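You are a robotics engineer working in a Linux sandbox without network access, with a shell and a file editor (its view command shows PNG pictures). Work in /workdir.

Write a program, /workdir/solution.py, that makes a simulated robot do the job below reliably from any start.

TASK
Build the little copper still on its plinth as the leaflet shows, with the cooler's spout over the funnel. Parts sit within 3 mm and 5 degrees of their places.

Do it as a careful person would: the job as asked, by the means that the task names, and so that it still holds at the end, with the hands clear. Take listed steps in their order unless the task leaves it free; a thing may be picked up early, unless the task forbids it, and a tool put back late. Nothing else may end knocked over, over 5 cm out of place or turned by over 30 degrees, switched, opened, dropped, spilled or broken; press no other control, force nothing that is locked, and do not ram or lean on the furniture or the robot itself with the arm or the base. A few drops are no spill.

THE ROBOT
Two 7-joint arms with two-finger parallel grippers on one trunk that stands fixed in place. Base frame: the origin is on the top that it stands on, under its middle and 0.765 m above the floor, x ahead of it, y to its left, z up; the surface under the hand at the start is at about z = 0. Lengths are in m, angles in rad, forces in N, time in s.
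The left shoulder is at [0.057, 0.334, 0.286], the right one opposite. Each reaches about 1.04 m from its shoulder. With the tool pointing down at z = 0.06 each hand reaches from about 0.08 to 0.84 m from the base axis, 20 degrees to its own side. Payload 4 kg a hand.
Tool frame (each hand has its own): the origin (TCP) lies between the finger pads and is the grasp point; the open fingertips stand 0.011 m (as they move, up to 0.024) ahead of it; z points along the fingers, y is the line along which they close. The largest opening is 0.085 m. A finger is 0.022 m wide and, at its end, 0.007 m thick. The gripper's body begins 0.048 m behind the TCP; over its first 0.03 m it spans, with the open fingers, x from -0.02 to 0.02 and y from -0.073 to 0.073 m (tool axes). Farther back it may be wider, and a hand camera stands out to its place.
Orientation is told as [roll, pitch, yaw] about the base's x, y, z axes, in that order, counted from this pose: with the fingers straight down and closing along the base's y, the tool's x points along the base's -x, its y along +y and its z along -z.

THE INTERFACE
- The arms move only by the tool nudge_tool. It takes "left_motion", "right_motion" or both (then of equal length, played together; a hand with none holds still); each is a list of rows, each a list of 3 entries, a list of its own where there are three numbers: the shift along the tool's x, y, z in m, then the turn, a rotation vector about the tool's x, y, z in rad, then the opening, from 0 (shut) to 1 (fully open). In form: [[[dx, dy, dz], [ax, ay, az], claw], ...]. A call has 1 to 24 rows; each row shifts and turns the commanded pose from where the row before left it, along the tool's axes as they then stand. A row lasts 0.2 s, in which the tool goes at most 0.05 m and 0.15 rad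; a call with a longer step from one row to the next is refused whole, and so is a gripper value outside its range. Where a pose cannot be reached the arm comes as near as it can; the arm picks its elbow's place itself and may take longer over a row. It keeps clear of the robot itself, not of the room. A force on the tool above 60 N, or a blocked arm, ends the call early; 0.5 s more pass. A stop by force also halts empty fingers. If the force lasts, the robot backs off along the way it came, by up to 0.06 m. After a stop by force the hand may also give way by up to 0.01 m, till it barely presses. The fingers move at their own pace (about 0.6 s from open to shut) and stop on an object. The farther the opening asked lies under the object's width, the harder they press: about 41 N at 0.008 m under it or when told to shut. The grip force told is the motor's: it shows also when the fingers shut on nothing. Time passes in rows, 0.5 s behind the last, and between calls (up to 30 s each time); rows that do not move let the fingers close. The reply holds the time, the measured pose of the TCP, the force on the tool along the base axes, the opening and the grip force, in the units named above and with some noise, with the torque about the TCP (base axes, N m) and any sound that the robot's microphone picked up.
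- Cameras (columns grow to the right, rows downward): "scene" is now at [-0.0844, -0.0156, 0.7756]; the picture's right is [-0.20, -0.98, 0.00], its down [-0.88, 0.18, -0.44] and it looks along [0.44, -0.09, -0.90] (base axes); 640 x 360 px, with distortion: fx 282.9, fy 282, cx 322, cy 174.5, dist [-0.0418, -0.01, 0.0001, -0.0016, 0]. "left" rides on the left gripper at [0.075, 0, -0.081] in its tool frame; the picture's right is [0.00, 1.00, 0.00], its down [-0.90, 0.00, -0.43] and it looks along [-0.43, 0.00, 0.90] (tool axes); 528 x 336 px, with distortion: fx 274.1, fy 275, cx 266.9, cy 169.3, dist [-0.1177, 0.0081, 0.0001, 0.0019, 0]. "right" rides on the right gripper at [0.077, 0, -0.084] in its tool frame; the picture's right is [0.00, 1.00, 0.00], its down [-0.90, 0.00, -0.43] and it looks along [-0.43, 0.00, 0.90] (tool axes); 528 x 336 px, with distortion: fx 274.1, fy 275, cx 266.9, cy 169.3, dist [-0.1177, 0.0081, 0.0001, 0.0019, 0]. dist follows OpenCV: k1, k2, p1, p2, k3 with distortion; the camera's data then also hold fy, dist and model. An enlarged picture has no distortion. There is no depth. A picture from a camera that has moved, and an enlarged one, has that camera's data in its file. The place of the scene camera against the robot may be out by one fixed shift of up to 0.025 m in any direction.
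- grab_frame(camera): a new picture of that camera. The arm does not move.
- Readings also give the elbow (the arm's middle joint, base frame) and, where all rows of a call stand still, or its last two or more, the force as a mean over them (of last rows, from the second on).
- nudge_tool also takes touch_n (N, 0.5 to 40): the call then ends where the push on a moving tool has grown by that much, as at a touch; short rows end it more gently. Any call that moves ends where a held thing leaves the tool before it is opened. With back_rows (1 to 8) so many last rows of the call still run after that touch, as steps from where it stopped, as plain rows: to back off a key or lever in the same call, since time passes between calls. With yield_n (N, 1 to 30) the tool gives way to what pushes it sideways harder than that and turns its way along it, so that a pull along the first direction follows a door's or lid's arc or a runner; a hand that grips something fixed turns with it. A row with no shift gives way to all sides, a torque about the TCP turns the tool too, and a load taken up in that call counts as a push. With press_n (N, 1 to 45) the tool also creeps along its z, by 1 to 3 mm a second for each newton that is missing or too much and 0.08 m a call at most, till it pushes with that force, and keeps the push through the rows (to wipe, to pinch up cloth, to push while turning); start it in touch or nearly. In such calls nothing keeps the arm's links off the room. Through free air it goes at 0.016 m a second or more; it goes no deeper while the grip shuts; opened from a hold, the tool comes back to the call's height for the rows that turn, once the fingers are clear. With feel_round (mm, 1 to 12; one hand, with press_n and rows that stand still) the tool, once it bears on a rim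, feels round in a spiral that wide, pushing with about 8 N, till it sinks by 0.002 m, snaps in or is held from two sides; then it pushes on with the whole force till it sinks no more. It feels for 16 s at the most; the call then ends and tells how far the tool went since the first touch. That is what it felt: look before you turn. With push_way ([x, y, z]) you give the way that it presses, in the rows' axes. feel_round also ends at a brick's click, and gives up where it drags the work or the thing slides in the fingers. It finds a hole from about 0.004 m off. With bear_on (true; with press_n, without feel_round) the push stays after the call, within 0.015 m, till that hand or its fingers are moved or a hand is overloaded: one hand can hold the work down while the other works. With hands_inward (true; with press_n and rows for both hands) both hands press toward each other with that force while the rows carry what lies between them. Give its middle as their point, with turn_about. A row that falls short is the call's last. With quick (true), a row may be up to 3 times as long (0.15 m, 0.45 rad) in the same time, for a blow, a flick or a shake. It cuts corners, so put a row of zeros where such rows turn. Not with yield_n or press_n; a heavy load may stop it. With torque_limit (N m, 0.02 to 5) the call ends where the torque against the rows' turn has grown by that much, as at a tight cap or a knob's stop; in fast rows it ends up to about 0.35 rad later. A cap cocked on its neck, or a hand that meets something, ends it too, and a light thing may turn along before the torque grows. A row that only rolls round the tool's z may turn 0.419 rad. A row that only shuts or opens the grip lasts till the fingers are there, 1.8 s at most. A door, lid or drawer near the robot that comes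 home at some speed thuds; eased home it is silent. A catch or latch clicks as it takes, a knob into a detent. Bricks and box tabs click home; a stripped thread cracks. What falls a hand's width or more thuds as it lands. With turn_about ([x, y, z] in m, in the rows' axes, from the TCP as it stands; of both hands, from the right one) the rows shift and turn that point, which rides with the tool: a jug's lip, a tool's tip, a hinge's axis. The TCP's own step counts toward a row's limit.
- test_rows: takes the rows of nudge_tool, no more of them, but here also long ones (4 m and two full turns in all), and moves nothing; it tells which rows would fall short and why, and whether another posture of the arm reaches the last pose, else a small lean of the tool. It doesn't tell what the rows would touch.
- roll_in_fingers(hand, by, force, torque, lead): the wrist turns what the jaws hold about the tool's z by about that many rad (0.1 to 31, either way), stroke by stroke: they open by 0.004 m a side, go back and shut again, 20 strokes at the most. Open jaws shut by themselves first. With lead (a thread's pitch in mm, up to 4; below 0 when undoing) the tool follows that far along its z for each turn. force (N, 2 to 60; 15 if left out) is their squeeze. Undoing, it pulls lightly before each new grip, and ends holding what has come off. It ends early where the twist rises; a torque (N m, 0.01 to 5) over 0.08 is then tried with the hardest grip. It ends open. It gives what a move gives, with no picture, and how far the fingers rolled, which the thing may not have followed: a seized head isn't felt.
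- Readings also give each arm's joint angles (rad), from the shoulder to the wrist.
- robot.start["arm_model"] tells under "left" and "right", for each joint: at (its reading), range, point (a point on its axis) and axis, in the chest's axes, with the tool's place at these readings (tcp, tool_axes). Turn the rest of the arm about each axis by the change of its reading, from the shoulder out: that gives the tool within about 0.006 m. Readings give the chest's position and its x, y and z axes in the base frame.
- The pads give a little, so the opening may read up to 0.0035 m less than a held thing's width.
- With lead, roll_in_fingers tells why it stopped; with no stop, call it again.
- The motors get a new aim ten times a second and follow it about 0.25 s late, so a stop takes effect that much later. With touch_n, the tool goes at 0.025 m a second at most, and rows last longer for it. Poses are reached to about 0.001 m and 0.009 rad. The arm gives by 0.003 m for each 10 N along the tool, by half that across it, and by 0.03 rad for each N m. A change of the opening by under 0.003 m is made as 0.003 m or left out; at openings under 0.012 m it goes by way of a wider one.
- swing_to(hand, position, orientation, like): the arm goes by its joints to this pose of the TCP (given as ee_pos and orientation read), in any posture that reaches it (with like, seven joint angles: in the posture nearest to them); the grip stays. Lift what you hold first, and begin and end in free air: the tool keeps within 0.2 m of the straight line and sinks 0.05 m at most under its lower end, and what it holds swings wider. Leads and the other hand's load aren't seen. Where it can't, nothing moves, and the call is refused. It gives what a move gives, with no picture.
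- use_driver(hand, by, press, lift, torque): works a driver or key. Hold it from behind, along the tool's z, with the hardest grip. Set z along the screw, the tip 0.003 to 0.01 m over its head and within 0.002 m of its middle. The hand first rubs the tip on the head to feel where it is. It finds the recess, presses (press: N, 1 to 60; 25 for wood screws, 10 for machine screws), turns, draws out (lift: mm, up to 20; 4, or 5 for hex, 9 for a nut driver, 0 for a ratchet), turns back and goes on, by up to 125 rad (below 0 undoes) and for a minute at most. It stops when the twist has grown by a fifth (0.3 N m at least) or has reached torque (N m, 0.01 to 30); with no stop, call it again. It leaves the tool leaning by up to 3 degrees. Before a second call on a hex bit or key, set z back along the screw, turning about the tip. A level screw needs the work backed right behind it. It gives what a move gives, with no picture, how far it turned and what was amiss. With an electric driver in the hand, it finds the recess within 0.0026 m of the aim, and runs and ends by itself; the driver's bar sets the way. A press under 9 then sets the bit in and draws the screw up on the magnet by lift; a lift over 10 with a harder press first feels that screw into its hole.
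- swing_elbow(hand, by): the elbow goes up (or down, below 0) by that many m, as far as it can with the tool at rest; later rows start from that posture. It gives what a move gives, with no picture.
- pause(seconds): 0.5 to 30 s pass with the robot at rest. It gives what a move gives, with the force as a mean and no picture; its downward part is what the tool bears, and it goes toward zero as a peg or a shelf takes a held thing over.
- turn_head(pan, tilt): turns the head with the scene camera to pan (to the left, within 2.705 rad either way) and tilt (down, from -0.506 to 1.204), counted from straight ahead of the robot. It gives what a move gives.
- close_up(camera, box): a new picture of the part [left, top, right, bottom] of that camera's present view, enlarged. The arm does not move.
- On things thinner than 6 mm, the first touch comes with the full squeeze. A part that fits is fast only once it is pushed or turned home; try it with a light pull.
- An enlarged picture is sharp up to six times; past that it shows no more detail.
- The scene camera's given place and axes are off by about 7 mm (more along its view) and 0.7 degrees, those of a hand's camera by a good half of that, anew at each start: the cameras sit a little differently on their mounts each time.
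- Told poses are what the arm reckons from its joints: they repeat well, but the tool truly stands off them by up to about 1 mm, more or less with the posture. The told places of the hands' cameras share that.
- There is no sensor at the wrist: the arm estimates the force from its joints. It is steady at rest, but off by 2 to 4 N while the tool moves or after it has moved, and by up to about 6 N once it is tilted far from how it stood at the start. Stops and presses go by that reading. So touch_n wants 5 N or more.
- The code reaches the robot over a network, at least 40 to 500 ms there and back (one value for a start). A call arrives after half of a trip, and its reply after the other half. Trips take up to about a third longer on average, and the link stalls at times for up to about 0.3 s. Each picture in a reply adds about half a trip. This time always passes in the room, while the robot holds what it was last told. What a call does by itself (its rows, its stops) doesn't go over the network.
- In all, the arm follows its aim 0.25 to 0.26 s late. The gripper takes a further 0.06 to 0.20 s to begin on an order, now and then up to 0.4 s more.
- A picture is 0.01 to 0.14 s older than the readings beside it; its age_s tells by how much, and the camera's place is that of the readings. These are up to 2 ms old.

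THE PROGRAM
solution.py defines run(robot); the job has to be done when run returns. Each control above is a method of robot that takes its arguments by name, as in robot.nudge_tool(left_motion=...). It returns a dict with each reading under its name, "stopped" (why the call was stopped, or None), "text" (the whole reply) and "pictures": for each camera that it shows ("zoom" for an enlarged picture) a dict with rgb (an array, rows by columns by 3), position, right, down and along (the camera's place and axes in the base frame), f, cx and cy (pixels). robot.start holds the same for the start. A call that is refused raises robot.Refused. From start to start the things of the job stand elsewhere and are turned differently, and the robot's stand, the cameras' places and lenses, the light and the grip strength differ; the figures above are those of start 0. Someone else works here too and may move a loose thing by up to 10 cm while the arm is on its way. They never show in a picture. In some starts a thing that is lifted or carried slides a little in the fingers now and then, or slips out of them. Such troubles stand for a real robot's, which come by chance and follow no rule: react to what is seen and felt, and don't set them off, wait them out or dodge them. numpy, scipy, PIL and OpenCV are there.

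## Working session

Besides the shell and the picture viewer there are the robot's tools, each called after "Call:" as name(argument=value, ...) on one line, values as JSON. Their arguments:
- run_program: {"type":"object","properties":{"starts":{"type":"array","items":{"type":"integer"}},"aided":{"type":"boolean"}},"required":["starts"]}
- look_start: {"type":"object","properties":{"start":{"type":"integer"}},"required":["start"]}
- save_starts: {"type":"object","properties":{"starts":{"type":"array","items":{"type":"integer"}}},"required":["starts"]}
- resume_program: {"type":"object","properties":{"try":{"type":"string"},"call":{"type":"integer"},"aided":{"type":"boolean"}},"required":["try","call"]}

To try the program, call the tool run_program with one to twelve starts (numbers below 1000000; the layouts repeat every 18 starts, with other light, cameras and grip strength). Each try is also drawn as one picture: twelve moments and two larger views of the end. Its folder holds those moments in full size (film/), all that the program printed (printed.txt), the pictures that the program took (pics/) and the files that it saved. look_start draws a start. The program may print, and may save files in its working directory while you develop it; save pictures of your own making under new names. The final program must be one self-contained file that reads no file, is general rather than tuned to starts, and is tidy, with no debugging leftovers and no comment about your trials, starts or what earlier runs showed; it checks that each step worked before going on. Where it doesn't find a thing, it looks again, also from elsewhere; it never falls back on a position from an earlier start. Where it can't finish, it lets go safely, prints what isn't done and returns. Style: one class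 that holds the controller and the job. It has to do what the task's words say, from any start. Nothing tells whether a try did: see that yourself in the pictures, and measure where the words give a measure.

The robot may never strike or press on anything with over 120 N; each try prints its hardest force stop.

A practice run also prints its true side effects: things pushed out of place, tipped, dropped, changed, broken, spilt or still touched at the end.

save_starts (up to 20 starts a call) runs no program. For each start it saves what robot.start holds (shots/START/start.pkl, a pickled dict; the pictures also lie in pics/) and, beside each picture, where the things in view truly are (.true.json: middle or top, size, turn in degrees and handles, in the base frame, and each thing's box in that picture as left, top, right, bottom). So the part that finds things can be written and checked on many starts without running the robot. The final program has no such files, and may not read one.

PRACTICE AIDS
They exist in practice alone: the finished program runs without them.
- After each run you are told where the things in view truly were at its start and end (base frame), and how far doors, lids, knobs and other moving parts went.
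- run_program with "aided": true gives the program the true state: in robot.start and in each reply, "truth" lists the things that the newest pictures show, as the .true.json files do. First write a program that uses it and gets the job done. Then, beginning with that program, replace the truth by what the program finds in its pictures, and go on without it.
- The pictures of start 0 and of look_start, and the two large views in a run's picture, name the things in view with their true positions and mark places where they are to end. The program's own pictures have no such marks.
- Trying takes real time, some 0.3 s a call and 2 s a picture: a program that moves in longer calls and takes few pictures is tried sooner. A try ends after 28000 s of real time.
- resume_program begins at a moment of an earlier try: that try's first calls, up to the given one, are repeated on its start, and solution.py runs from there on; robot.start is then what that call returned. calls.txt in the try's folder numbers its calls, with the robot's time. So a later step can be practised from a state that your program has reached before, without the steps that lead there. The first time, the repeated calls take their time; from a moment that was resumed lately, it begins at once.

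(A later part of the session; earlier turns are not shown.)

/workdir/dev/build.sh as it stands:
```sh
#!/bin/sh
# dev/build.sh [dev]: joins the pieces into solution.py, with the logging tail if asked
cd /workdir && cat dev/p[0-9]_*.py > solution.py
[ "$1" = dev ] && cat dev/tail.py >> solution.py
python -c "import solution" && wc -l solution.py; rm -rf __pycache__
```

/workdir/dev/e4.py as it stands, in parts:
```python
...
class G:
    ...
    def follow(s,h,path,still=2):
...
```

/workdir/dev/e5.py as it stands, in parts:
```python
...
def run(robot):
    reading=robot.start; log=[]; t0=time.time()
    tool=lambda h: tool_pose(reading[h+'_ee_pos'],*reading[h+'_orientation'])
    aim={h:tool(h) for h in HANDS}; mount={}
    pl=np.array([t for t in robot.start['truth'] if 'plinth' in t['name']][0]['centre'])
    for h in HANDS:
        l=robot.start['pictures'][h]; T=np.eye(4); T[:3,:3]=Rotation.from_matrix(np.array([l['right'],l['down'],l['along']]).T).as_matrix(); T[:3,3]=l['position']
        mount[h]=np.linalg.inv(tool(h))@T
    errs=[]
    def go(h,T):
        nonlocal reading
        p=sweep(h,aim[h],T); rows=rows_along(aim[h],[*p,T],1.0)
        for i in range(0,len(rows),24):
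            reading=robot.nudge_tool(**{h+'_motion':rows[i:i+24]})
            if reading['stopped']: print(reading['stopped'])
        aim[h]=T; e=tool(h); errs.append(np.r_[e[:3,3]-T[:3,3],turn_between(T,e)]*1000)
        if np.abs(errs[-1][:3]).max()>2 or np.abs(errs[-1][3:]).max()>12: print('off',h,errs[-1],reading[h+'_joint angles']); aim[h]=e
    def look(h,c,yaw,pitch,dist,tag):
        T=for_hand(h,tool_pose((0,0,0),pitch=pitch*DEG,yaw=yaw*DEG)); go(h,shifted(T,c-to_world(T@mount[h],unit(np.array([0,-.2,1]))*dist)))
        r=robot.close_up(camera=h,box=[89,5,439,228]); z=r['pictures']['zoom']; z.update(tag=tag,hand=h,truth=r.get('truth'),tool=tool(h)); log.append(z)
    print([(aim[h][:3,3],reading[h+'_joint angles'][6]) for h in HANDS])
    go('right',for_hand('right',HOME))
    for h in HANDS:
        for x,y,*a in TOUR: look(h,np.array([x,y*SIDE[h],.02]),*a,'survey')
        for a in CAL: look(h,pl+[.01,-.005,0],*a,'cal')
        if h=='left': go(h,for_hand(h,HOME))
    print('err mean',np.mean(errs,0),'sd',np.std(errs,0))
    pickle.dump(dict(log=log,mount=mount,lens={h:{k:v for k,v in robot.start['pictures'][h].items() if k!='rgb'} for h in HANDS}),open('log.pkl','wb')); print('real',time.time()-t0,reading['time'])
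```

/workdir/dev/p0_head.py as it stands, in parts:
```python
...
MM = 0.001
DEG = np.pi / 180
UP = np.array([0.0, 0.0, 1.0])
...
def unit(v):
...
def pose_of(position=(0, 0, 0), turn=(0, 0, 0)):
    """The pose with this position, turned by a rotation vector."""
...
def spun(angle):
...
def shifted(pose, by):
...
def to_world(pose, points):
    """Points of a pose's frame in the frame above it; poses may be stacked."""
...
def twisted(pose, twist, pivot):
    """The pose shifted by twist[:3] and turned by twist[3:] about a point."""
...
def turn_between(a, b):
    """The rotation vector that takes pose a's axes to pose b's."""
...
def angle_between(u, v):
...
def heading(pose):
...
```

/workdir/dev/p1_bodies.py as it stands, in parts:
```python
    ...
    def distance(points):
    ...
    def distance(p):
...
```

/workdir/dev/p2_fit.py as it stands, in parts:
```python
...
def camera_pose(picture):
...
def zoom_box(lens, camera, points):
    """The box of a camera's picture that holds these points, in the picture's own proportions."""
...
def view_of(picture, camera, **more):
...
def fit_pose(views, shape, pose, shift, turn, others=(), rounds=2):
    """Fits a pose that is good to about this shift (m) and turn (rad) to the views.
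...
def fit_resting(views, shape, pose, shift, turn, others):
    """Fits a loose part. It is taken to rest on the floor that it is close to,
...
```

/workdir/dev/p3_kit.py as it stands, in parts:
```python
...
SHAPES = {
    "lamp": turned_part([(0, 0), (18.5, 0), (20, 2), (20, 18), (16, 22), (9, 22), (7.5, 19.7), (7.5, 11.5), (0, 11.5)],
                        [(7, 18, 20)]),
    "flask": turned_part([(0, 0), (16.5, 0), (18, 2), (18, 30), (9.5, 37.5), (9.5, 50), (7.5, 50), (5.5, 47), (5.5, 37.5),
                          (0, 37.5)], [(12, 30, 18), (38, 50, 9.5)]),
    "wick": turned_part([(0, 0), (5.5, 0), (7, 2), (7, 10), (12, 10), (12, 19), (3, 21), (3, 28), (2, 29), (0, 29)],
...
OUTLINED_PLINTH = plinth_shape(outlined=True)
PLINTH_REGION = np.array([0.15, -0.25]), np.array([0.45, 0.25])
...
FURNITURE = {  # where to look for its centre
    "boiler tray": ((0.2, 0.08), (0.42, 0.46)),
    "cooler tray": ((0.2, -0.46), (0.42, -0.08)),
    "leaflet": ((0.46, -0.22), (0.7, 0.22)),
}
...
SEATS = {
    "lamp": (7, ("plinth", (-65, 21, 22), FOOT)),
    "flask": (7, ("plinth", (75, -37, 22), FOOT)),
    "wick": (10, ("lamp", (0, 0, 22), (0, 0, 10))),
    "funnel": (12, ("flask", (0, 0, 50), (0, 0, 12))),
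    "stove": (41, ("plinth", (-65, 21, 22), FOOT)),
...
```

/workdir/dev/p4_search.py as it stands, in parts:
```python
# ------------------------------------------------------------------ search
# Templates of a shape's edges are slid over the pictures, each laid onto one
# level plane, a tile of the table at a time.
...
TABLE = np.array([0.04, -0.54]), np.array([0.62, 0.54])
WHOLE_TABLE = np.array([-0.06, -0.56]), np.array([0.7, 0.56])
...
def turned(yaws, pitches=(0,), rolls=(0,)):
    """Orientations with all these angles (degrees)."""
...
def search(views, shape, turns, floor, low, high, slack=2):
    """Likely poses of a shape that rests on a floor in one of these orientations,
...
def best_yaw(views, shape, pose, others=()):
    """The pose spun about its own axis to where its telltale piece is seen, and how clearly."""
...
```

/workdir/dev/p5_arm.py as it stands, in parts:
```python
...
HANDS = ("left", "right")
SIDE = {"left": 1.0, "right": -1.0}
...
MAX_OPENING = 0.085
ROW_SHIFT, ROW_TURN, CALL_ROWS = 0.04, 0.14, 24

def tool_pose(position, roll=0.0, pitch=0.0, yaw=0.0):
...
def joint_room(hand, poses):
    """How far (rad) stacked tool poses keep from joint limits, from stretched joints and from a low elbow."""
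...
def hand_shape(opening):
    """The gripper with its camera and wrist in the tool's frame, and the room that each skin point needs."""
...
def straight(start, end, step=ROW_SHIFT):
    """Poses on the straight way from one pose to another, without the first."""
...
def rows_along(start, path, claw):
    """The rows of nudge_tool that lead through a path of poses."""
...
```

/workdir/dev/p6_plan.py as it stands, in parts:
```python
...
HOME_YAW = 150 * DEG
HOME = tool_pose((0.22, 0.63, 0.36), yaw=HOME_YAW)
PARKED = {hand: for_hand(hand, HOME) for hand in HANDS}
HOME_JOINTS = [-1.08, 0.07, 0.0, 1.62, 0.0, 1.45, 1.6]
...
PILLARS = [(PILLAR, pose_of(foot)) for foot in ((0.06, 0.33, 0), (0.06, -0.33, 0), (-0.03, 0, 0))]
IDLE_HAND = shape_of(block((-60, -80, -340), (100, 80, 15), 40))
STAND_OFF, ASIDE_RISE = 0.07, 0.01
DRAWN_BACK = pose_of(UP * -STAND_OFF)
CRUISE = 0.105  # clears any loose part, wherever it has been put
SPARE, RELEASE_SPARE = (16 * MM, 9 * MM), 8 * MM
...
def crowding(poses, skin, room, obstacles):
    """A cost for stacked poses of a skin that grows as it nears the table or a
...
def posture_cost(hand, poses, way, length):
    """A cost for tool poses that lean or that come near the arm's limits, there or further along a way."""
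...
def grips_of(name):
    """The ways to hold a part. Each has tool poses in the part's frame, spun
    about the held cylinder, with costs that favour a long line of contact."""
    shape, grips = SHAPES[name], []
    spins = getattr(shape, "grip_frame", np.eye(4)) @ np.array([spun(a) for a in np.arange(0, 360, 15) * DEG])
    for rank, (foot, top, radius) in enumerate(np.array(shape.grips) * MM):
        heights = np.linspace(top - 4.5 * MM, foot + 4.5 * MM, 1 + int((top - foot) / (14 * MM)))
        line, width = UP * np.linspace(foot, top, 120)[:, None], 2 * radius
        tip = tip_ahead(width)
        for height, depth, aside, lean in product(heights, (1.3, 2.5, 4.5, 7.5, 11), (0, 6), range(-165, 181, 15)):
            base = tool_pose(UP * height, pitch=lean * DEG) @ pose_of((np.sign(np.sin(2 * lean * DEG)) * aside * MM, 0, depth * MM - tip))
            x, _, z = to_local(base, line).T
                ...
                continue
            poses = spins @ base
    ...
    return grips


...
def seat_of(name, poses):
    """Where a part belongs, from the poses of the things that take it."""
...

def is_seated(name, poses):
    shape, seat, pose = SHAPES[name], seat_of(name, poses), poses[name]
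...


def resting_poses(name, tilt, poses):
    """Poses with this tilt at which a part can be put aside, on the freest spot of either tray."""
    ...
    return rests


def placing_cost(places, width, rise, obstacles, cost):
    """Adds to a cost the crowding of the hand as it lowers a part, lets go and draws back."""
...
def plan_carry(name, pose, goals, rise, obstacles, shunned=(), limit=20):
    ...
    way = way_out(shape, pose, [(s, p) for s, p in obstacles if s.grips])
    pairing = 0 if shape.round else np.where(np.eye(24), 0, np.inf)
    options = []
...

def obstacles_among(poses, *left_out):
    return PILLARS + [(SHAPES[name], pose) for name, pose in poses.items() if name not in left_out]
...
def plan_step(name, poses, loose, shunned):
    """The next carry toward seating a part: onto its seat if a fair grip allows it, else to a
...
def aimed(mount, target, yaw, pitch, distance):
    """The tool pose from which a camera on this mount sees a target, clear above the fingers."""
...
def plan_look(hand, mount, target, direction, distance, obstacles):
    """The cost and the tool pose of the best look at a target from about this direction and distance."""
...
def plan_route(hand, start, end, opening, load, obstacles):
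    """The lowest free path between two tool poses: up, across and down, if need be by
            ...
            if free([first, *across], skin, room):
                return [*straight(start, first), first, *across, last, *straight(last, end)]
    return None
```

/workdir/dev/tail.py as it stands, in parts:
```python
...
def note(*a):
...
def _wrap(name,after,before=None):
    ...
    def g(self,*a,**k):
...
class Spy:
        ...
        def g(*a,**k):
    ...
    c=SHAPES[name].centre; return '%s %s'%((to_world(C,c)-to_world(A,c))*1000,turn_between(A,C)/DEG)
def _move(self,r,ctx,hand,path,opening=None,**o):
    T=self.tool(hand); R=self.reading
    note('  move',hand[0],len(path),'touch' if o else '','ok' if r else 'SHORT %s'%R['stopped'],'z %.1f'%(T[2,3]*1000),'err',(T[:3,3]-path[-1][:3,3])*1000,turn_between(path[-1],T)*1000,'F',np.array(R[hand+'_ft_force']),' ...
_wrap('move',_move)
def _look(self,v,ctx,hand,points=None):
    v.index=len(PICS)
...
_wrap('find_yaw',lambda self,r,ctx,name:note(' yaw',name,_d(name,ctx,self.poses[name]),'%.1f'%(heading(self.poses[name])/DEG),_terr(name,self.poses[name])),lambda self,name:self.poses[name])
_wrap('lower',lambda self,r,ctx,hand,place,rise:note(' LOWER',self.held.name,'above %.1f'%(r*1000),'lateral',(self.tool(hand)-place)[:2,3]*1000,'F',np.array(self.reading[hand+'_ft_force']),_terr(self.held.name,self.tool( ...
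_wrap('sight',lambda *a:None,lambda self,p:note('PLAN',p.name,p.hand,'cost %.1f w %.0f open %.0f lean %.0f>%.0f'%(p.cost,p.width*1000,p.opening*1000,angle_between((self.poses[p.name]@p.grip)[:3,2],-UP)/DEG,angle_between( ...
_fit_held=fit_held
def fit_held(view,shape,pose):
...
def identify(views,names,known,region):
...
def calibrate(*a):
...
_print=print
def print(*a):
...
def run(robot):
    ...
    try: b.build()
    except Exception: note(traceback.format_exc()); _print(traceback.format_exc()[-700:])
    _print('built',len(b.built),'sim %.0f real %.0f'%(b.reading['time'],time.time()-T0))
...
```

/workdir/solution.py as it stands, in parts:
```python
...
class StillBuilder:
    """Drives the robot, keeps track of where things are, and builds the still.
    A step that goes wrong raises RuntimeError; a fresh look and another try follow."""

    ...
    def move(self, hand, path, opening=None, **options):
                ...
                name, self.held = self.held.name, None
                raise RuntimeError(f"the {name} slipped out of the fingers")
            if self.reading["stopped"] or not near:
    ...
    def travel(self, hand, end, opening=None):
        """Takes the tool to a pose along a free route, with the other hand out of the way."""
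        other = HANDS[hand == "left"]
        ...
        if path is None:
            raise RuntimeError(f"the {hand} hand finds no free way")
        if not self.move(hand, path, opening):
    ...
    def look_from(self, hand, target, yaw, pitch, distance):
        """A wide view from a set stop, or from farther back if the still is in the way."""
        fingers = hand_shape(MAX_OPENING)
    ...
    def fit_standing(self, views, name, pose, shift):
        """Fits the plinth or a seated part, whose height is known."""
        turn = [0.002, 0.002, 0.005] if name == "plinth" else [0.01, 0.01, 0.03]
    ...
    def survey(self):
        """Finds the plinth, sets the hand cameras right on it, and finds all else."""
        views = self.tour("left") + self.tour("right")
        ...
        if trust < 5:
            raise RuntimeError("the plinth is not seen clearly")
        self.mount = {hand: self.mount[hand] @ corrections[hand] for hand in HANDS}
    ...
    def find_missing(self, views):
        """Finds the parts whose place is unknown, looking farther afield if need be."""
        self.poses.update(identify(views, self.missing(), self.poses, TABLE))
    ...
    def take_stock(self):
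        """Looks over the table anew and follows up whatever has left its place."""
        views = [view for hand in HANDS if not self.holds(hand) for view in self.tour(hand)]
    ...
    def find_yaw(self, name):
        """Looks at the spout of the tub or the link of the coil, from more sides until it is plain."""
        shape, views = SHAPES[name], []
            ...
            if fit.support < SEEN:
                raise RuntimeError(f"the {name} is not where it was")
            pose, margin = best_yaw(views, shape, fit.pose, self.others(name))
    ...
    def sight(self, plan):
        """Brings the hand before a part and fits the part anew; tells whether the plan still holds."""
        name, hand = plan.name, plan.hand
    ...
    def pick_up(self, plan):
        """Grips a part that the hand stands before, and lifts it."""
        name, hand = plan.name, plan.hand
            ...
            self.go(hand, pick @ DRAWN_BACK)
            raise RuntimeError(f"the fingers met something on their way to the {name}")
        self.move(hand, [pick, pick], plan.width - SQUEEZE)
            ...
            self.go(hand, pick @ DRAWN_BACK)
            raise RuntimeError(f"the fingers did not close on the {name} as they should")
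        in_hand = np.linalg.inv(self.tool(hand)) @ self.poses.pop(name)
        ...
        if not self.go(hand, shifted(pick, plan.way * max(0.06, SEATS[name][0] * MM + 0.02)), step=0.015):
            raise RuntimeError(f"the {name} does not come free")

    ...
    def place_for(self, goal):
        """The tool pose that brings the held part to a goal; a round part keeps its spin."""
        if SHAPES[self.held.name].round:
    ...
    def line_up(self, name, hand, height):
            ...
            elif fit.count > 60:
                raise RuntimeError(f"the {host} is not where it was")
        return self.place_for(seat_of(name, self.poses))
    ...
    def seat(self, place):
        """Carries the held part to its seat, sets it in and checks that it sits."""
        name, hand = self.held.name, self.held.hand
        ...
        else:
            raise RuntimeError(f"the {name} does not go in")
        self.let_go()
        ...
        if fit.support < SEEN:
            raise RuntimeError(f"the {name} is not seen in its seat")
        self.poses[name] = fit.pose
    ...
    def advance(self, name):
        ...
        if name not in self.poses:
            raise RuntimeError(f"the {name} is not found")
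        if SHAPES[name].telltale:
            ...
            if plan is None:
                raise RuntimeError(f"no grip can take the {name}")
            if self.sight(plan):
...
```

```bash
cd /workdir && cp dev/p7_job.py dev/old_p7_a.txt && cat > dev/p7_job.py <<'E'


# ------------------------------------------------------------------ the job

# Looks of the left hand, mirrored for the right: the spot (x, y), the tool's yaw and pitch (degrees), the distance.
TOUR = [(0.22, 0.36, 165, 0, 0.37), (0.29, 0.33, 90, 0, 0.37), (0.42, 0.36, 25, 0, 0.37), (0.26, 0.31, 20, 8, 0.37),
        (0.34, 0.06, -15, 0, 0.35), (0.40, 0.24, 180, 0, 0.37), (0.28, 0.17, 230, 10, 0.35)]
PLINTH_LOOKS = [(175, 0, 0.24), (85, -12, 0.27), (30, 18, 0.24)]
FAR_SPOTS = [(0.12, 0.45), (0.08, 0.17), (0.25, 0.0), (0.43, 0.1), (0.56, 0.38)]
SURVEY_BOX, WHOLE_BOX = [89, 5, 439, 228], [0, 0, 528, 336]
MOUTH = 0.032 * np.array([[1, 0, 0], [-1, 0, 0], [0, 1, 0], [0, -1, 0]])
SQUEEZE, TOUCH, HOVER = 8 * MM, 8.0, 0.022
FEEDBACK = np.repeat([0.6, 0.3], 3)
SEEN = 0.3
MAX_STEPS, MAX_TROUBLES = 80, 6


class StillBuilder:
    """Drives the robot, keeps track of where things are, and builds the still.
    A step that goes wrong raises RuntimeError; a fresh look and another try follow."""

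    def __init__(self, robot):
        self.robot, self.reading, self.lens = robot, robot.start, robot.start["pictures"]
        self.aim = {hand: self.tool(hand) for hand in HANDS}
        self.opening = dict.fromkeys(HANDS, MAX_OPENING)
        self.told_mount = {hand: np.linalg.inv(self.aim[hand]) @ camera_pose(self.lens[hand]) for hand in HANDS}
        self.mount = dict(self.told_mount)
        self.poses, self.built, self.held = {}, [], None
        self.shunned = {name: [] for name in SEATS}
        self.doubts, self.tours = set(), Counter()

    # Moving

    def tool(self, hand):
        return tool_pose(self.reading[hand + "_ee_pos"], *self.reading[hand + "_orientation"])

    def holds(self, hand):
        return self.held is not None and self.held.hand == hand

    def move(self, hand, stops, opening=None, step=ROW_SHIFT, **options):
        """Leads the tool straight from stop to stop; tells whether it got to the end.
        Rows count from the robot's own aim, of which the readings are a noisy copy."""
        self.opening[hand] = opening or self.opening[hand]
        path = np.concatenate([straight(a, b, step) for a, b in zip([self.aim[hand], *stops], stops)])
        for first in range(0, len(path), CALL_ROWS):
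            leg = path[first:first + CALL_ROWS]
            rows = rows_along(self.aim[hand], leg, self.opening[hand] / MAX_OPENING)
            self.reading = self.robot.nudge_tool(**{hand + "_motion": rows}, **options)
            tool, aim, stopped = self.tool(hand), leg[-1], self.reading["stopped"]
            if stopped:
                aim = min(straight(self.aim[hand], aim, 0.2 * MM), key=lambda pose: np.linalg.norm((pose - tool)[:3, 3]))
            gap = np.r_[(tool - aim)[:3, 3], turn_between(aim, tool)]
            near = np.linalg.norm(gap[:3]) < 7 * MM and np.linalg.norm(gap[3:]) < 0.04
            self.aim[hand] = tool if not near else aim if stopped else twisted(aim, gap * FEEDBACK, aim[:3, 3])
            if self.holds(hand) and self.reading[hand + "_width"] < self.held.width - 5 * MM:
                name, self.held = self.held.name, None
                raise RuntimeError(f"the {name} slipped out of the fingers")
            if stopped or not near:
                return False
        return True

    def go(self, hand, pose, step=ROW_SHIFT, **options):
        return self.move(hand, [pose], step=step, **options)

    def lift_to(self, hand, height, step=ROW_SHIFT):
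        return self.go(hand, shifted(self.aim[hand], UP * max(height - self.aim[hand][2, 3], 0)), step)

    def travel(self, hand, end, opening=None):
        """Takes the tool to a pose along a free route, with the other hand out of the way."""
        other = HANDS[hand == "left"]
        if end is not PARKED[hand]:
            self.park(other)
        opening = opening or self.opening[hand]
        load = to_world(self.held.pose, SHAPES[self.held.name].skin) if self.holds(hand) else np.zeros((0, 3))
        width = self.held.width if self.holds(hand) else max(opening, self.opening[hand])
        route = plan_route(hand, self.aim[hand], end, width, load, obstacles_among(self.poses) + [(IDLE_HAND, self.aim[other])])
        if route is None:
            raise RuntimeError(f"the {hand} hand finds no free way")
        if not self.move(hand, route, opening):
            raise RuntimeError(f"the {hand} arm fell short of where it was sent")

    def is_parked(self, hand):
        return np.linalg.norm((self.aim[hand] - PARKED[hand])[:3, 3]) < 0.02

    def park(self, hand):
        if not self.is_parked(hand):
            self.travel(hand, PARKED[hand])

    def unwind(self, hand):
        """Lifts an empty hand clear of everything and swings the arm to its parked posture."""
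        if self.aim[hand][2, 3] < HOME[2, 3] - 0.06 and self.opening[hand] < MAX_OPENING:
            self.go(hand, self.aim[hand] @ DRAWN_BACK, 0.01)
        self.lift_to(hand, HOME[2, 3] + 0.02)
        self.reading = self.robot.swing_to(hand=hand, position=PARKED[hand][:3, 3].tolist(), like=HOME_JOINTS,
                                           orientation=[0.0, 0.0, SIDE[hand] * HOME_YAW])
        self.aim[hand] = self.tool(hand)

    # Seeing

    def look(self, hand, points=None, box=SURVEY_BOX):
        """A view of these points, or else of a box of the hand camera's picture."""
        if points is not None:
            box = zoom_box(self.lens[hand], self.tool(hand) @ self.mount[hand], points)
        picture = self.robot.close_up(camera=hand, box=box)["pictures"]["zoom"]
        tool = camera_pose(picture) @ np.linalg.inv(self.told_mount[hand])
        width = round(max(self.reading[hand + "_width"], 0), 3)
        fingers = [(finger, tool, -1.0 * MM) for finger in hand_shape(width).fingers]
        load = [(SHAPES[self.held.name], tool @ self.held.pose, -2 * MM)] if self.holds(hand) else []
        return view_of(picture, tool @ self.mount[hand], hand=hand, tool=tool, fingers=fingers, blockers=fingers + load)

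    def look_from(self, hand, target, yaw, pitch, distance):
        """A wide view from a set stop, or from farther back if the still is in the way."""
        fingers = hand_shape(MAX_OPENING)
        for more in (0, 0.04, 0.08, 0.12):
            pose = aimed(self.mount[hand], target, SIDE[hand] * yaw, pitch, distance + more)
            if np.isfinite(crowding(pose[None], fingers.skin, 0.02, obstacles_among(self.poses)[len(PILLARS):])):
                break
        self.travel(hand, pose, MAX_OPENING)
        return self.look(hand)

    def look_at(self, target, direction, distance, points=None):
        """A view of a target from about this direction, by the hand that suits best."""
        plans = {hand: plan_look(hand, self.mount[hand], target, direction, distance, obstacles_among(self.poses)) for hand in HANDS}
        hand = min(plans, key=lambda hand: plans[hand][0] + 2 * np.linalg.norm(self.aim[hand][:2, 3] - target[:2]))
        self.travel(hand, plans[hand][1], MAX_OPENING)
        return self.look(hand, points)

    def tour(self, hand):
        """Views of this hand's half of the table, each time from slightly other places."""
        turn = (0, -12, 12)[self.tours[hand] % 3]
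        self.tours[hand] += 1
        return [self.look_from(hand, (x, SIDE[hand] * y, 0.02), yaw + turn, *stop) for x, y, yaw, *stop in TOUR]

    def outline(self, name):
        return to_world(self.poses[name], SHAPES[name].skin)

    def others(self, name):
        return obstacles_among(self.poses, name)[len(PILLARS):]

    def loose(self):
        return [name for name in SEATS if name in self.poses and name not in self.built]

    def missing(self):
        return [name for name in SEATS if name not in self.poses]

    def fit_standing(self, views, name, pose, shift):
        """Fits the plinth or a seated part, whose height is known."""
        turn = [0.002, 0.002, 0.005] if name == "plinth" else [0.01, 0.01, 0.03]
        return fit_pose(views, SHAPES[name], pose, [shift, shift, 0.05 * MM], turn, self.others(name))

    def fit_loose(self, views, name):
        return fit_resting(views, SHAPES[name], self.poses[name], 2 * MM, 0.06, self.others(name))

    def find_plinth(self, views):
        return search(views, OUTLINED_PLINTH, turned(range(0, 360, 4)), 0, *PLINTH_REGION, slack=4)[0].pose

    def survey(self):
        """Finds the plinth, sets the hand cameras right on it, and finds all else."""
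        views = self.tour("left") + self.tour("right")
        plinth = self.find_plinth(views)
        near = [self.look_from(hand, plinth[:3, 3] + UP * 0.02, *stop) for hand in HANDS[::-1] for stop in PLINTH_LOOKS]
        corrections, plinth, trust = calibrate(views + near, SHAPES["plinth"], plinth)
        if trust < 5:
            raise RuntimeError("the plinth is not seen clearly")
        self.mount = {hand: self.mount[hand] @ corrections[hand] for hand in HANDS}
        self.poses["plinth"] = plinth
        for name, region in FURNITURE.items():
            guesses = search(views, SHAPES[name], turned(np.arange(-21, 22, 1.5)), SHAPES[name].low[2], *np.array(region))
            fits = [fit_pose(views, SHAPES[name], g.pose, [5 * MM, 5 * MM, 0.05 * MM], [0.001, 0.001, 0.02]) for g in guesses[:3]]
            self.poses[name] = max(fits, key=lambda fit: fit.support).pose
        self.find_missing(views)

    def find_missing(self, views):
        """Finds the parts whose place is unknown, looking farther afield if need be."""
        self.poses.update(identify(views, self.missing(), self.poses, TABLE))
        for side in (1, -1):
            if self.missing():
                views += [self.look_at(np.array([x, side * y, 0.02]), np.array([lean, -0.2 * side, 1]), 0.3)
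                          for x, y in FAR_SPOTS for lean in (-0.2, 0.4)]
                self.poses.update(identify(views, self.missing(), self.poses, WHOLE_TABLE))

    def take_stock(self):
        """Looks over the table anew and follows up whatever has left its place."""
        views = self.tour("left") + self.tour("right")
        before = self.poses["plinth"]
        fit = self.fit_standing(views, "plinth", before, 2 * MM)
        if fit.support < SEEN + 0.1:
            fit = fit_pose(views, SHAPES["plinth"], self.find_plinth(views), [5 * MM, 5 * MM, 0.05 * MM], [0.001, 0.001, 0.05], rounds=3)
        if fit.support > SEEN + 0.1:
            for name in ["plinth", *self.built]:
                self.poses[name] = fit.pose @ np.linalg.inv(before) @ self.poses[name]
        for name in self.loose():
            fit = self.fit_loose(views, name)
            if fit.support > SEEN:
                self.poses[name] = fit.pose
            elif fit.count > 100:
                del self.poses[name]
        self.find_missing(views)

    def find_yaw(self, name):
        """Looks at the spout of the tub or the link of the coil, from more sides until it is plain."""
        shape, views = SHAPES[name], []
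        for side in (0, 180, 90, 270):
            pose = self.poses[name]
            outward = (pose @ spun(side * DEG))[:3, :2] @ unit(shape.telltale.centre[:2])
            views.append(self.look_at(to_world(pose, shape.centre), UP + 0.35 * outward, 0.2, self.outline(name)))
            fit = fit_pose(views, shape, pose, 2 * MM, 0.03, self.others(name))
            if fit.support < SEEN:
                raise RuntimeError(f"the {name} is not where it was")
            pose, margin = best_yaw(views, shape, fit.pose, self.others(name))
            if margin > 10:
                self.poses[name] = fit_pose(views, shape, pose, 1 * MM, 0.03, self.others(name)).pose
                return

    def check_unmoved(self, views, names, occasion):
        """Raises if one of these things should show in the views but does not; once for each occasion."""
        for name in names:
            fit = fit_pose(views, SHAPES[name], self.poses[name], 1.5 * MM, 0.02, self.others(name), rounds=1)
            if fit.count > 80 and fit.support < SEEN - 0.05 and (occasion, name) not in self.doubts:
                self.doubts.add((occasion, name))
                raise RuntimeError(f"the {name} seems to have been moved")

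    # Handling

    def sight(self, plan):
        """Brings the hand before a part and fits the part anew; tells whether the plan still holds."""
        name, hand = plan.name, plan.hand
        before, shape = self.poses[name], SHAPES[name]
        self.travel(hand, before @ plan.grip @ DRAWN_BACK, plan.opening)
        self.check_unmoved([self.look(hand, box=WHOLE_BOX)], [other for other in self.loose() if other != name], name)
        fit = self.fit_loose([self.look(hand, self.outline(name))], name)
        if fit.support < SEEN:
            raise RuntimeError(f"the {name} is not where it was")
        self.poses[name] = fit.pose
        return alike(shape, before, fit.pose, 4 * MM, 6 * DEG)

    def pick_up(self, plan):
        """Grips a part that the hand stands before, and lifts it."""
        name, hand = plan.name, plan.hand
        pick = self.poses[name] @ plan.grip
        self.shunned[name].append(pick)
        self.go(hand, pick @ pose_of(UP * (0.01 - STAND_OFF)))
        if self.go(hand, pick @ pose_of(UP * -0.012), touch_n=TOUCH):
            self.go(hand, pick, 3 * MM, touch_n=TOUCH)
        if np.linalg.norm((self.tool(hand) - pick)[:3, 3]) > 2.5 * MM:
            raise RuntimeError(f"the fingers met something on their way to the {name}")
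        self.move(hand, [pick, pick], plan.width - SQUEEZE)
        if abs(self.reading[hand + "_width"] - plan.width + 1 * MM) > 3.5 * MM:
            self.move(hand, [pick], plan.opening)
            raise RuntimeError(f"the fingers did not close on the {name} as they should")
        self.shunned[name].pop()
        origin = self.poses.pop(name)
        in_hand = np.linalg.inv(self.tool(hand)) @ origin
        in_hand[1, 3] = np.linalg.inv(plan.grip)[1, 3]
        self.held = Record(name=name, hand=hand, width=plan.width, pose=in_hand, rests=[origin])
        self.go(hand, shifted(pick, plan.way * 0.016), 5 * MM)
        if not self.go(hand, shifted(pick, plan.way * max(0.06, SEATS[name][0] * MM + 0.02)), 0.015):
            raise RuntimeError(f"the {name} does not come free")

    def load(self):
        return to_world(self.aim[self.held.hand] @ self.held.pose, SHAPES[self.held.name].skin)

    def refit_held(self, view):
        """Fits the held part anew; tells whether it still sits in the fingers as it did."""
        before, shape = self.held.pose, SHAPES[self.held.name]
        fit = fit_held(view, shape, before)
        if fit.support < SEEN:
            raise RuntimeError(f"the {self.held.name} is not seen in the fingers")
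        self.held.pose = fit.pose
        return alike(shape, before, fit.pose, 3 * MM, 4 * DEG)

    def place_for(self, goal):
        """The tool pose that brings the held part to a goal; a round part keeps its spin."""
        if SHAPES[self.held.name].round:
            goal = goal @ spun(turn_between(goal, self.aim[self.held.hand] @ self.held.pose) @ goal[:3, 2])
        return goal @ np.linalg.inv(self.held.pose)

    def carry(self, goals, rise):
        """Brings the held part over the goal that suits best as it is held; gives that goal's index."""
        for _ in range(4):
            hand = self.held.hand
            steady = self.refit_held(self.look(hand, self.load()))
            if steady and _:
                break
            plan = plan_place(self.held, self.aim[hand], goals, rise, obstacles_among(self.poses))
            if plan is None:
                raise RuntimeError(f"the {self.held.name} cannot be set down as it is held")
            self.travel(hand, shifted(plan.place, UP * (rise + HOVER)))
        return plan.index

    def is_free(self, hand, pose):
        skin = np.vstack([hand_shape(self.held.width).skin, to_world(self.held.pose, SHAPES[self.held.name].skin)])
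        poses = straight(self.aim[hand], pose, 0.01)
        return joint_room(hand, poses).min() > 0 and np.isfinite(crowding(poses, skin, 6 * MM, obstacles_among(self.poses))).all()

    def line_up(self, name, hand, height):
        """Fits the things that take the held part, from beside the seat and from over it,
        and the part itself; tells whether it still sits in the fingers as it did."""
        place = self.place_for(seat_of(name, self.poses))
        mouths = np.vstack([to_world(self.poses[host], np.multiply(point, MM)) + MOUTH for host, point, _ in SEATS[name][1:]])
        toward = unit((place @ self.mount[hand] - place)[:3, 3] * [1, 1, 0])
        views = []
        for aside in (0.04, 0):
            hover = shifted(place, UP * height - toward * aside)
            if not aside or self.is_free(hand, hover):
                self.go(hand, hover, 0.02)
                views.append(self.look(hand, np.vstack([mouths, self.load()])))
        for host, _, _ in SEATS[name][1:]:
            fit = self.fit_standing(views, host, self.poses[host], 1.5 * MM)
            if fit.support > SEEN:
                self.poses[host] = fit.pose
            elif fit.count > 60:
                raise RuntimeError(f"the {host} is not where it was")
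        return self.refit_held(views[-1])

    def lower(self, hand, place, rise):
        """Lowers the held part until it is borne; tells whether that is at the place."""
        self.go(hand, shifted(place, UP * (rise + 0.012)), 0.01)
        for height, step in ((rise + 3 * MM, 5 * MM), (rise - 5 * MM, 2 * MM), (2 * MM, 4 * MM), (-6 * MM, 1.5 * MM)):
            if height < self.aim[hand][2, 3] - place[2, 3] and not self.go(hand, shifted(place, UP * height), step, touch_n=TOUCH):
                break
        return self.tool(hand)[2, 3] - place[2, 3] < 2.5 * MM

    def let_go(self):
        held, hand, self.held = self.held, self.held.hand, None
        self.poses[held.name] = self.tool(hand) @ held.pose
        self.move(hand, [self.aim[hand]] * 2, held.width + RELEASE_SPARE)
        back = self.aim[hand] @ DRAWN_BACK
        self.go(hand, self.aim[hand] @ pose_of(UP * -0.02), 7 * MM)
        self.go(hand, back, 0.02)

    def seat(self, place):
        """Carries the held part to its seat, sets it in and checks that it sits."""
        name, hand = self.held.name, self.held.hand
        rise = SEATS[name][0] * MM
        if self.refit_held(self.look(hand, self.load())):
            self.travel(hand, shifted(place, UP * (rise + HOVER)))
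        else:
            self.carry([seat_of(name, self.poses)], rise)
        for _ in range(4):
            if not self.line_up(name, hand, rise + HOVER):
                self.carry([seat_of(name, self.poses)], rise)
            elif self.lower(hand, place := self.place_for(seat_of(name, self.poses)), rise):
                break
            else:
                self.lift_to(hand, place[2, 3] + rise + HOVER, 8 * MM)
        else:
            raise RuntimeError(f"the {name} does not go in")
        self.let_go()
        self.poses[name][2, 3] = seat_of(name, self.poses)[2, 3]
        fit = self.fit_standing([self.look(hand, self.outline(name))], name, self.poses[name], 1.5 * MM)
        if fit.support < SEEN:
            raise RuntimeError(f"the {name} is not seen in its seat")
        self.poses[name] = fit.pose

    def put_aside(self, rests):
        """Sets the held part down at one of these poses; one that proves taken is struck off."""
        hand = self.held.hand
        rest = rests.pop(self.carry(rests, ASIDE_RISE))
        if not self.lower(hand, place := self.place_for(rest), ASIDE_RISE):
            self.lift_to(hand, place[2, 3] + CRUISE, 8 * MM)
            raise RuntimeError(f"something is in the way of the {self.held.name}")
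        self.let_go()

    def free_hands(self):
        """Puts a held part back, or else on a free spot, and takes both hands away."""
        if self.held:
            self.held.rests += resting_poses(self.held.name, 0, self.poses) + resting_poses(self.held.name, 90, self.poses)
            self.put_aside(self.held.rests)
        for hand in sorted(HANDS, key=self.is_parked):
            self.unwind(hand)

    # The job

    def advance(self, name):
        """Counts a part as built if it sits in its seat, or else makes one carry toward that."""
        if name not in self.poses:
            raise RuntimeError(f"the {name} is not found")
        if SHAPES[name].telltale:
            self.find_yaw(name)
        seat = seat_of(name, self.poses)
        if alike(SHAPES[name], self.poses[name], seat, 2.5 * MM, 3 * DEG):
            self.poses[name] = pose_of([*self.poses[name][:2, 3], seat[2, 3]], UP * heading(self.poses[name]))
            self.built.append(name)
            return
        for _ in range(3):
            plan = plan_step(name, self.poses, self.loose(), self.shunned[name])
            if plan is None:
                raise RuntimeError(f"no grip can take the {name}")
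            if self.sight(plan):
                break
        self.pick_up(plan)
        if np.allclose(plan.goal, seat):
            self.seat(plan.place)
        else:
            self.put_aside([plan.goal])

    def inspect(self):
        """Looks at the finished still from both sides."""
        middle, outline = self.poses["plinth"][:3, 3] + UP * 0.12, np.vstack([self.outline(name) for name in SEATS])
        views = [self.look_at(middle, np.array([-0.5, side, 1.0]), 0.33, outline) for side in (0.6, -0.6)]
        self.check_unmoved(views, self.built, "inspection")

    def build(self):
        troubles, in_doubt = Counter(), True
        for _ in range(MAX_STEPS):
            name = next((name for name in SEATS if name not in self.built), None)
            try:
                if in_doubt:
                    self.free_hands()
                    self.take_stock() if self.poses else self.survey()
                    in_doubt = False
                elif name:
                    self.advance(name)
                else:
                    self.inspect()
                    break
            except (RuntimeError, self.robot.Refused) as trouble:
                print(trouble)
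                troubles[name], in_doubt = troubles[name] + 1, True
                if troubles[name] > MAX_TROUBLES:
                    break
        self.finish()

    def finish(self):
        """Lets go of anything still held where it is borne, parks both hands and tells what is not done."""
        if self.held:
            hand = self.held.hand
            self.go(hand, shifted(self.aim[hand], UP * (-self.load()[:, 2].min() - 5 * MM)), touch_n=TOUCH)
            self.let_go()
        for hand in sorted(HANDS, key=self.is_parked):
            try:
                self.park(hand)
            except (RuntimeError, self.robot.Refused):
                self.lift_to(hand, HOME[2, 3])
        left = [name for name in SEATS if name not in self.built]
        print("Not built in: " + ", ".join(left) if left else "The still is built.")


def run(robot):
    StillBuilder(robot).build()
E
python - <<'E'
p='dev/p6_plan.py'; s=open(p).read()
old=s[s.index("def is_seated"):s.index("def resting_poses")]
s=s.replace(old,'''def alike(shape, a, b, shift, turn):
    """Whether two poses of a shape differ by less than this; a round shape's spin does not count."""
    angle = angle_between(a[:3, 2], b[:3, 2]) if shape.round else np.linalg.norm(turn_between(a, b))
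    return np.linalg.norm(to_world(a, shape.centre) - to_world(b, shape.centre)) < shift and angle < turn


''')
s=s.replace('''def obstacles_among(''','''def plan_place(held, tool, goals, rise, obstacles):
    """The tool pose that best brings a part, as it is held, to one of the goals,
    with that goal's index; earlier goals are preferred. None if there is none."""
    spins = SPINS if SHAPES[held.name].round else SPINS[:1]
    places = np.concatenate([goal @ spins for goal in goals]) @ np.linalg.inv(held.pose)
    index = np.arange(len(places)) // len(spins)
    cost = posture_cost(held.hand, places, UP, rise + 0.05) + 2 * (index > 0) - 0.2 * np.sum(places[:, :3, :3] * tool[:3, :3], axis=(1, 2))
    cost = placing_cost(places, held.width, rise, obstacles, cost)
    return Record(place=places[cost.argmin()], index=index[cost.argmin()]) if np.isfinite(cost.min()) else None


def obstacles_among(''')
s=s.replace('''    spins = getattr(shape, "grip_frame", np.eye(4)) @ np.array([spun(a) for a in np.arange(0, 360, 15) * DEG])''','''    spins = getattr(shape, "grip_frame", np.eye(4)) @ SPINS''')
s=s.replace("STAND_OFF, ASIDE_RISE = 0.07, 0.01","SPINS = np.array([spun(angle) for angle in np.arange(0, 360, 15) * DEG])\nSTAND_OFF, ASIDE_RISE = 0.07, 0.013")
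s=s.replace("np.where(np.eye(24), 0, np.inf)","np.where(np.eye(len(SPINS)), 0, np.inf)")
s=s.replace("return [*straight(start, first), first, *across, last, *straight(last, end)]","return [first, first, *across, last, end]")
open(p,'w').write(s)
p='dev/p5_arm.py'; s=open(p).read()
s=s.replace("ROW_SHIFT, ROW_TURN, CALL_ROWS = 0.04, 0.14, 24","ROW_SHIFT, ROW_TURN, CALL_ROWS = 0.04, 0.135, 24")
open(p,'w').write(s)
p='dev/tail.py'; s=open(p).read()
s=s.replace("def _move(self,r,ctx,hand,path,opening=None,**o):","def _move(self,r,ctx,hand,path,opening=None,step=0,**o):")
s=s.replace("'ok' if r else 'SHORT %s'%R['stopped']","'ok' if r else 'SHORT %s'%str(R['stopped'])[:75]")
s=s.replace("def _look(self,v,ctx,hand,points=None):","def _look(self,v,ctx,hand,points=None,box=None):")
s=s.replace("'above %.1f'%(r*1000)","'above %.1f'%((self.tool(hand)-place)[2,3]*1000)")
s=s.replace("_fit_held=fit_held","""def _unmoved(self,views,names,occasion):
    out=[]
    for name in names:
        fit=fit_pose(views,SHAPES[name],self.poses[name],1.5*MM,0.02,self.others(name),rounds=1)
        if fit.count: out.append('%s %.2f/%d'%(name,fit.support,fit.count))
    note(' unmoved',', '.join(out))
_wrap('check_unmoved',lambda *a:None,_unmoved)
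_fit_held=fit_held""")
s=s.replace("_print(traceback.format_exc()[-700:])","_print(traceback.format_exc()[-400:])")
open(p,'w').write(s)
E
dev/build.sh dev; cat > dev/sum.sh <<'E'
#!/bin/sh
# dev/sum.sh run_dir [pattern]
grep -E "${2:-PLAN|LOWER|PRINT|CAL|yaw [a-z]|Error}" /workdir/runs/$1/log.txt | cut -c1-${3:-190}
E
chmod +x dev/sum.sh
```

```text
1694 solution.py
```

Call:
run_program(starts=[0,10], aided=true)

```text
start 0: the program ran to its end; ended at 945 s after 452 calls; force stops 0; side effects: none; picture: runs/013_start0/film.png
truly, at the start (base frame, m): copper still plinth middle [0.284, 0.018, 0.015], turned -90.0 degrees; spirit lamp middle [0.205, 0.21, 0.019], turned -91.0 degrees; wick holder middle [0.178, 0.275, 0.023], turned -150.0 degrees; still stove middle [0.197, 0.354, 0.035], turned -48.0 degrees; still boiler middle [0.428, 0.383, 0.046], turned -51.0 degrees; still seal ring middle [0.298, 0.357, 0.013], turned -91.0 degrees; still column middle [0.296, 0.223, 0.031], turned 93.0 degrees; lavender basket middle [0.369, 0.21, 0.034], turned 48.0 degrees; still head middle [0.353, -0.252, 0.038], turned -97.0 degrees; lavender water flask middle [0.167, -0.247, 0.033], turned 78.0 degrees; tiny enamel funnel middle [0.306, -0.161, 0.015], turned 137.0 degrees; cooler pedestal middle [0.194, -0.347, 0.048], turned -91.0 degrees; little cooler tub middle [0.314, -0.354, 0.042], turned -76.0 degrees; cooling coil middle [0.254, -0.258, 0.045], turned 172.0 degrees; swan neck pipe middle [0.414, -0.279, 0.051], turned -91.0 degrees; still thermometer middle [0.46, 0.282, 0.012], turned -93.0 degrees
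truly, at the end (base frame, m): copper still plinth middle [0.283, 0.018, 0.015], turned -90.0 degrees; still stove middle [0.304, 0.083, 0.049], turned -107.0 degrees; still boiler middle [0.304, 0.083, 0.106], turned -111.0 degrees; still seal ring middle [0.303, 0.083, 0.13], turned -151.0 degrees; still column middle [0.303, 0.083, 0.157], turned 79.0 degrees; lavender basket middle [0.302, 0.083, 0.169], turned 19.0 degrees; still head middle [0.303, 0.082, 0.203], turned -52.0 degrees; lavender water flask middle [0.248, -0.057, 0.047], turned 95.0 degrees; tiny enamel funnel middle [0.248, -0.057, 0.075], turned 137.0 degrees; cooler pedestal middle [0.305, -0.057, 0.062], turned -30.0 degrees; little cooler tub middle [0.289, -0.058, 0.128], turned -90.0 degrees; cooling coil middle [0.304, -0.058, 0.143], turned -89.0 degrees; swan neck pipe middle [0.303, 0.012, 0.212], turned -90.0 degrees; still thermometer middle [0.303, 0.081, 0.251], turned -153.0 degrees
945 The still is built.
built 15 sim 945 real 1149

start 10: the program ran to its end; ended at 998 s after 560 calls; force stops 0; side effects: none; picture: runs/013_start10/film.png
truly, at the start (base frame, m): copper still plinth middle [0.278, 0.018, 0.015], turned -96.0 degrees; spirit lamp middle [0.237, 0.208, 0.019], turned 7.0 degrees; wick holder middle [0.201, 0.281, 0.023], turned -91.0 degrees; still stove middle [0.208, 0.359, 0.035], turned -91.0 degrees; still boiler middle [0.448, 0.33, 0.046], turned 37.0 degrees; still seal ring middle [0.297, 0.357, 0.013], turned -91.0 degrees; still column middle [0.318, 0.211, 0.031], turned -4.0 degrees; lavender basket middle [0.395, 0.215, 0.034], turned -91.0 degrees; still head middle [0.273, -0.191, 0.038], turned -111.0 degrees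; lavender water flask middle [0.163, -0.299, 0.033], turned 121.0 degrees; tiny enamel funnel middle [0.344, -0.215, 0.023], turned -9.0 degrees; cooler pedestal middle [0.188, -0.376, 0.048], turned -71.0 degrees; little cooler tub middle [0.314, -0.353, 0.042], turned -76.0 degrees; cooling coil middle [0.271, -0.272, 0.045], turned -91.0 degrees; swan neck pipe middle [0.414, -0.279, 0.051], turned -91.0 degrees; still thermometer middle [0.245, 0.261, 0.02], turned -147.0 degrees
truly, at the end (base frame, m): copper still plinth middle [0.278, 0.018, 0.015], turned -96.0 degrees; still stove middle [0.306, 0.08, 0.049], turned -127.0 degrees; still boiler middle [0.307, 0.08, 0.106], turned -14.0 degrees; still seal ring middle [0.307, 0.079, 0.13], turned -142.0 degrees; still column middle [0.307, 0.079, 0.157], turned -25.0 degrees; lavender basket middle [0.307, 0.08, 0.169], turned -112.0 degrees; still head middle [0.307, 0.079, 0.203], turned -87.0 degrees; lavender water flask middle [0.235, -0.054, 0.047], turned 115.0 degrees; tiny enamel funnel middle [0.234, -0.054, 0.075], turned 30.0 degrees; cooler pedestal middle [0.293, -0.06, 0.062], turned -1.0 degrees; little cooler tub middle [0.276, -0.059, 0.128], turned -96.0 degrees; cooling coil middle [0.293, -0.061, 0.143], turned -92.0 degrees; swan neck pipe middle [0.3, 0.009, 0.212], turned -96.0 degrees; still thermometer middle [0.307, 0.079, 0.251], turned -78.0 degrees
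348 the thermometer seems to have been moved
433 the basket seems to have been moved
998 The still is built.
built 15 sim 998 real 1229
```

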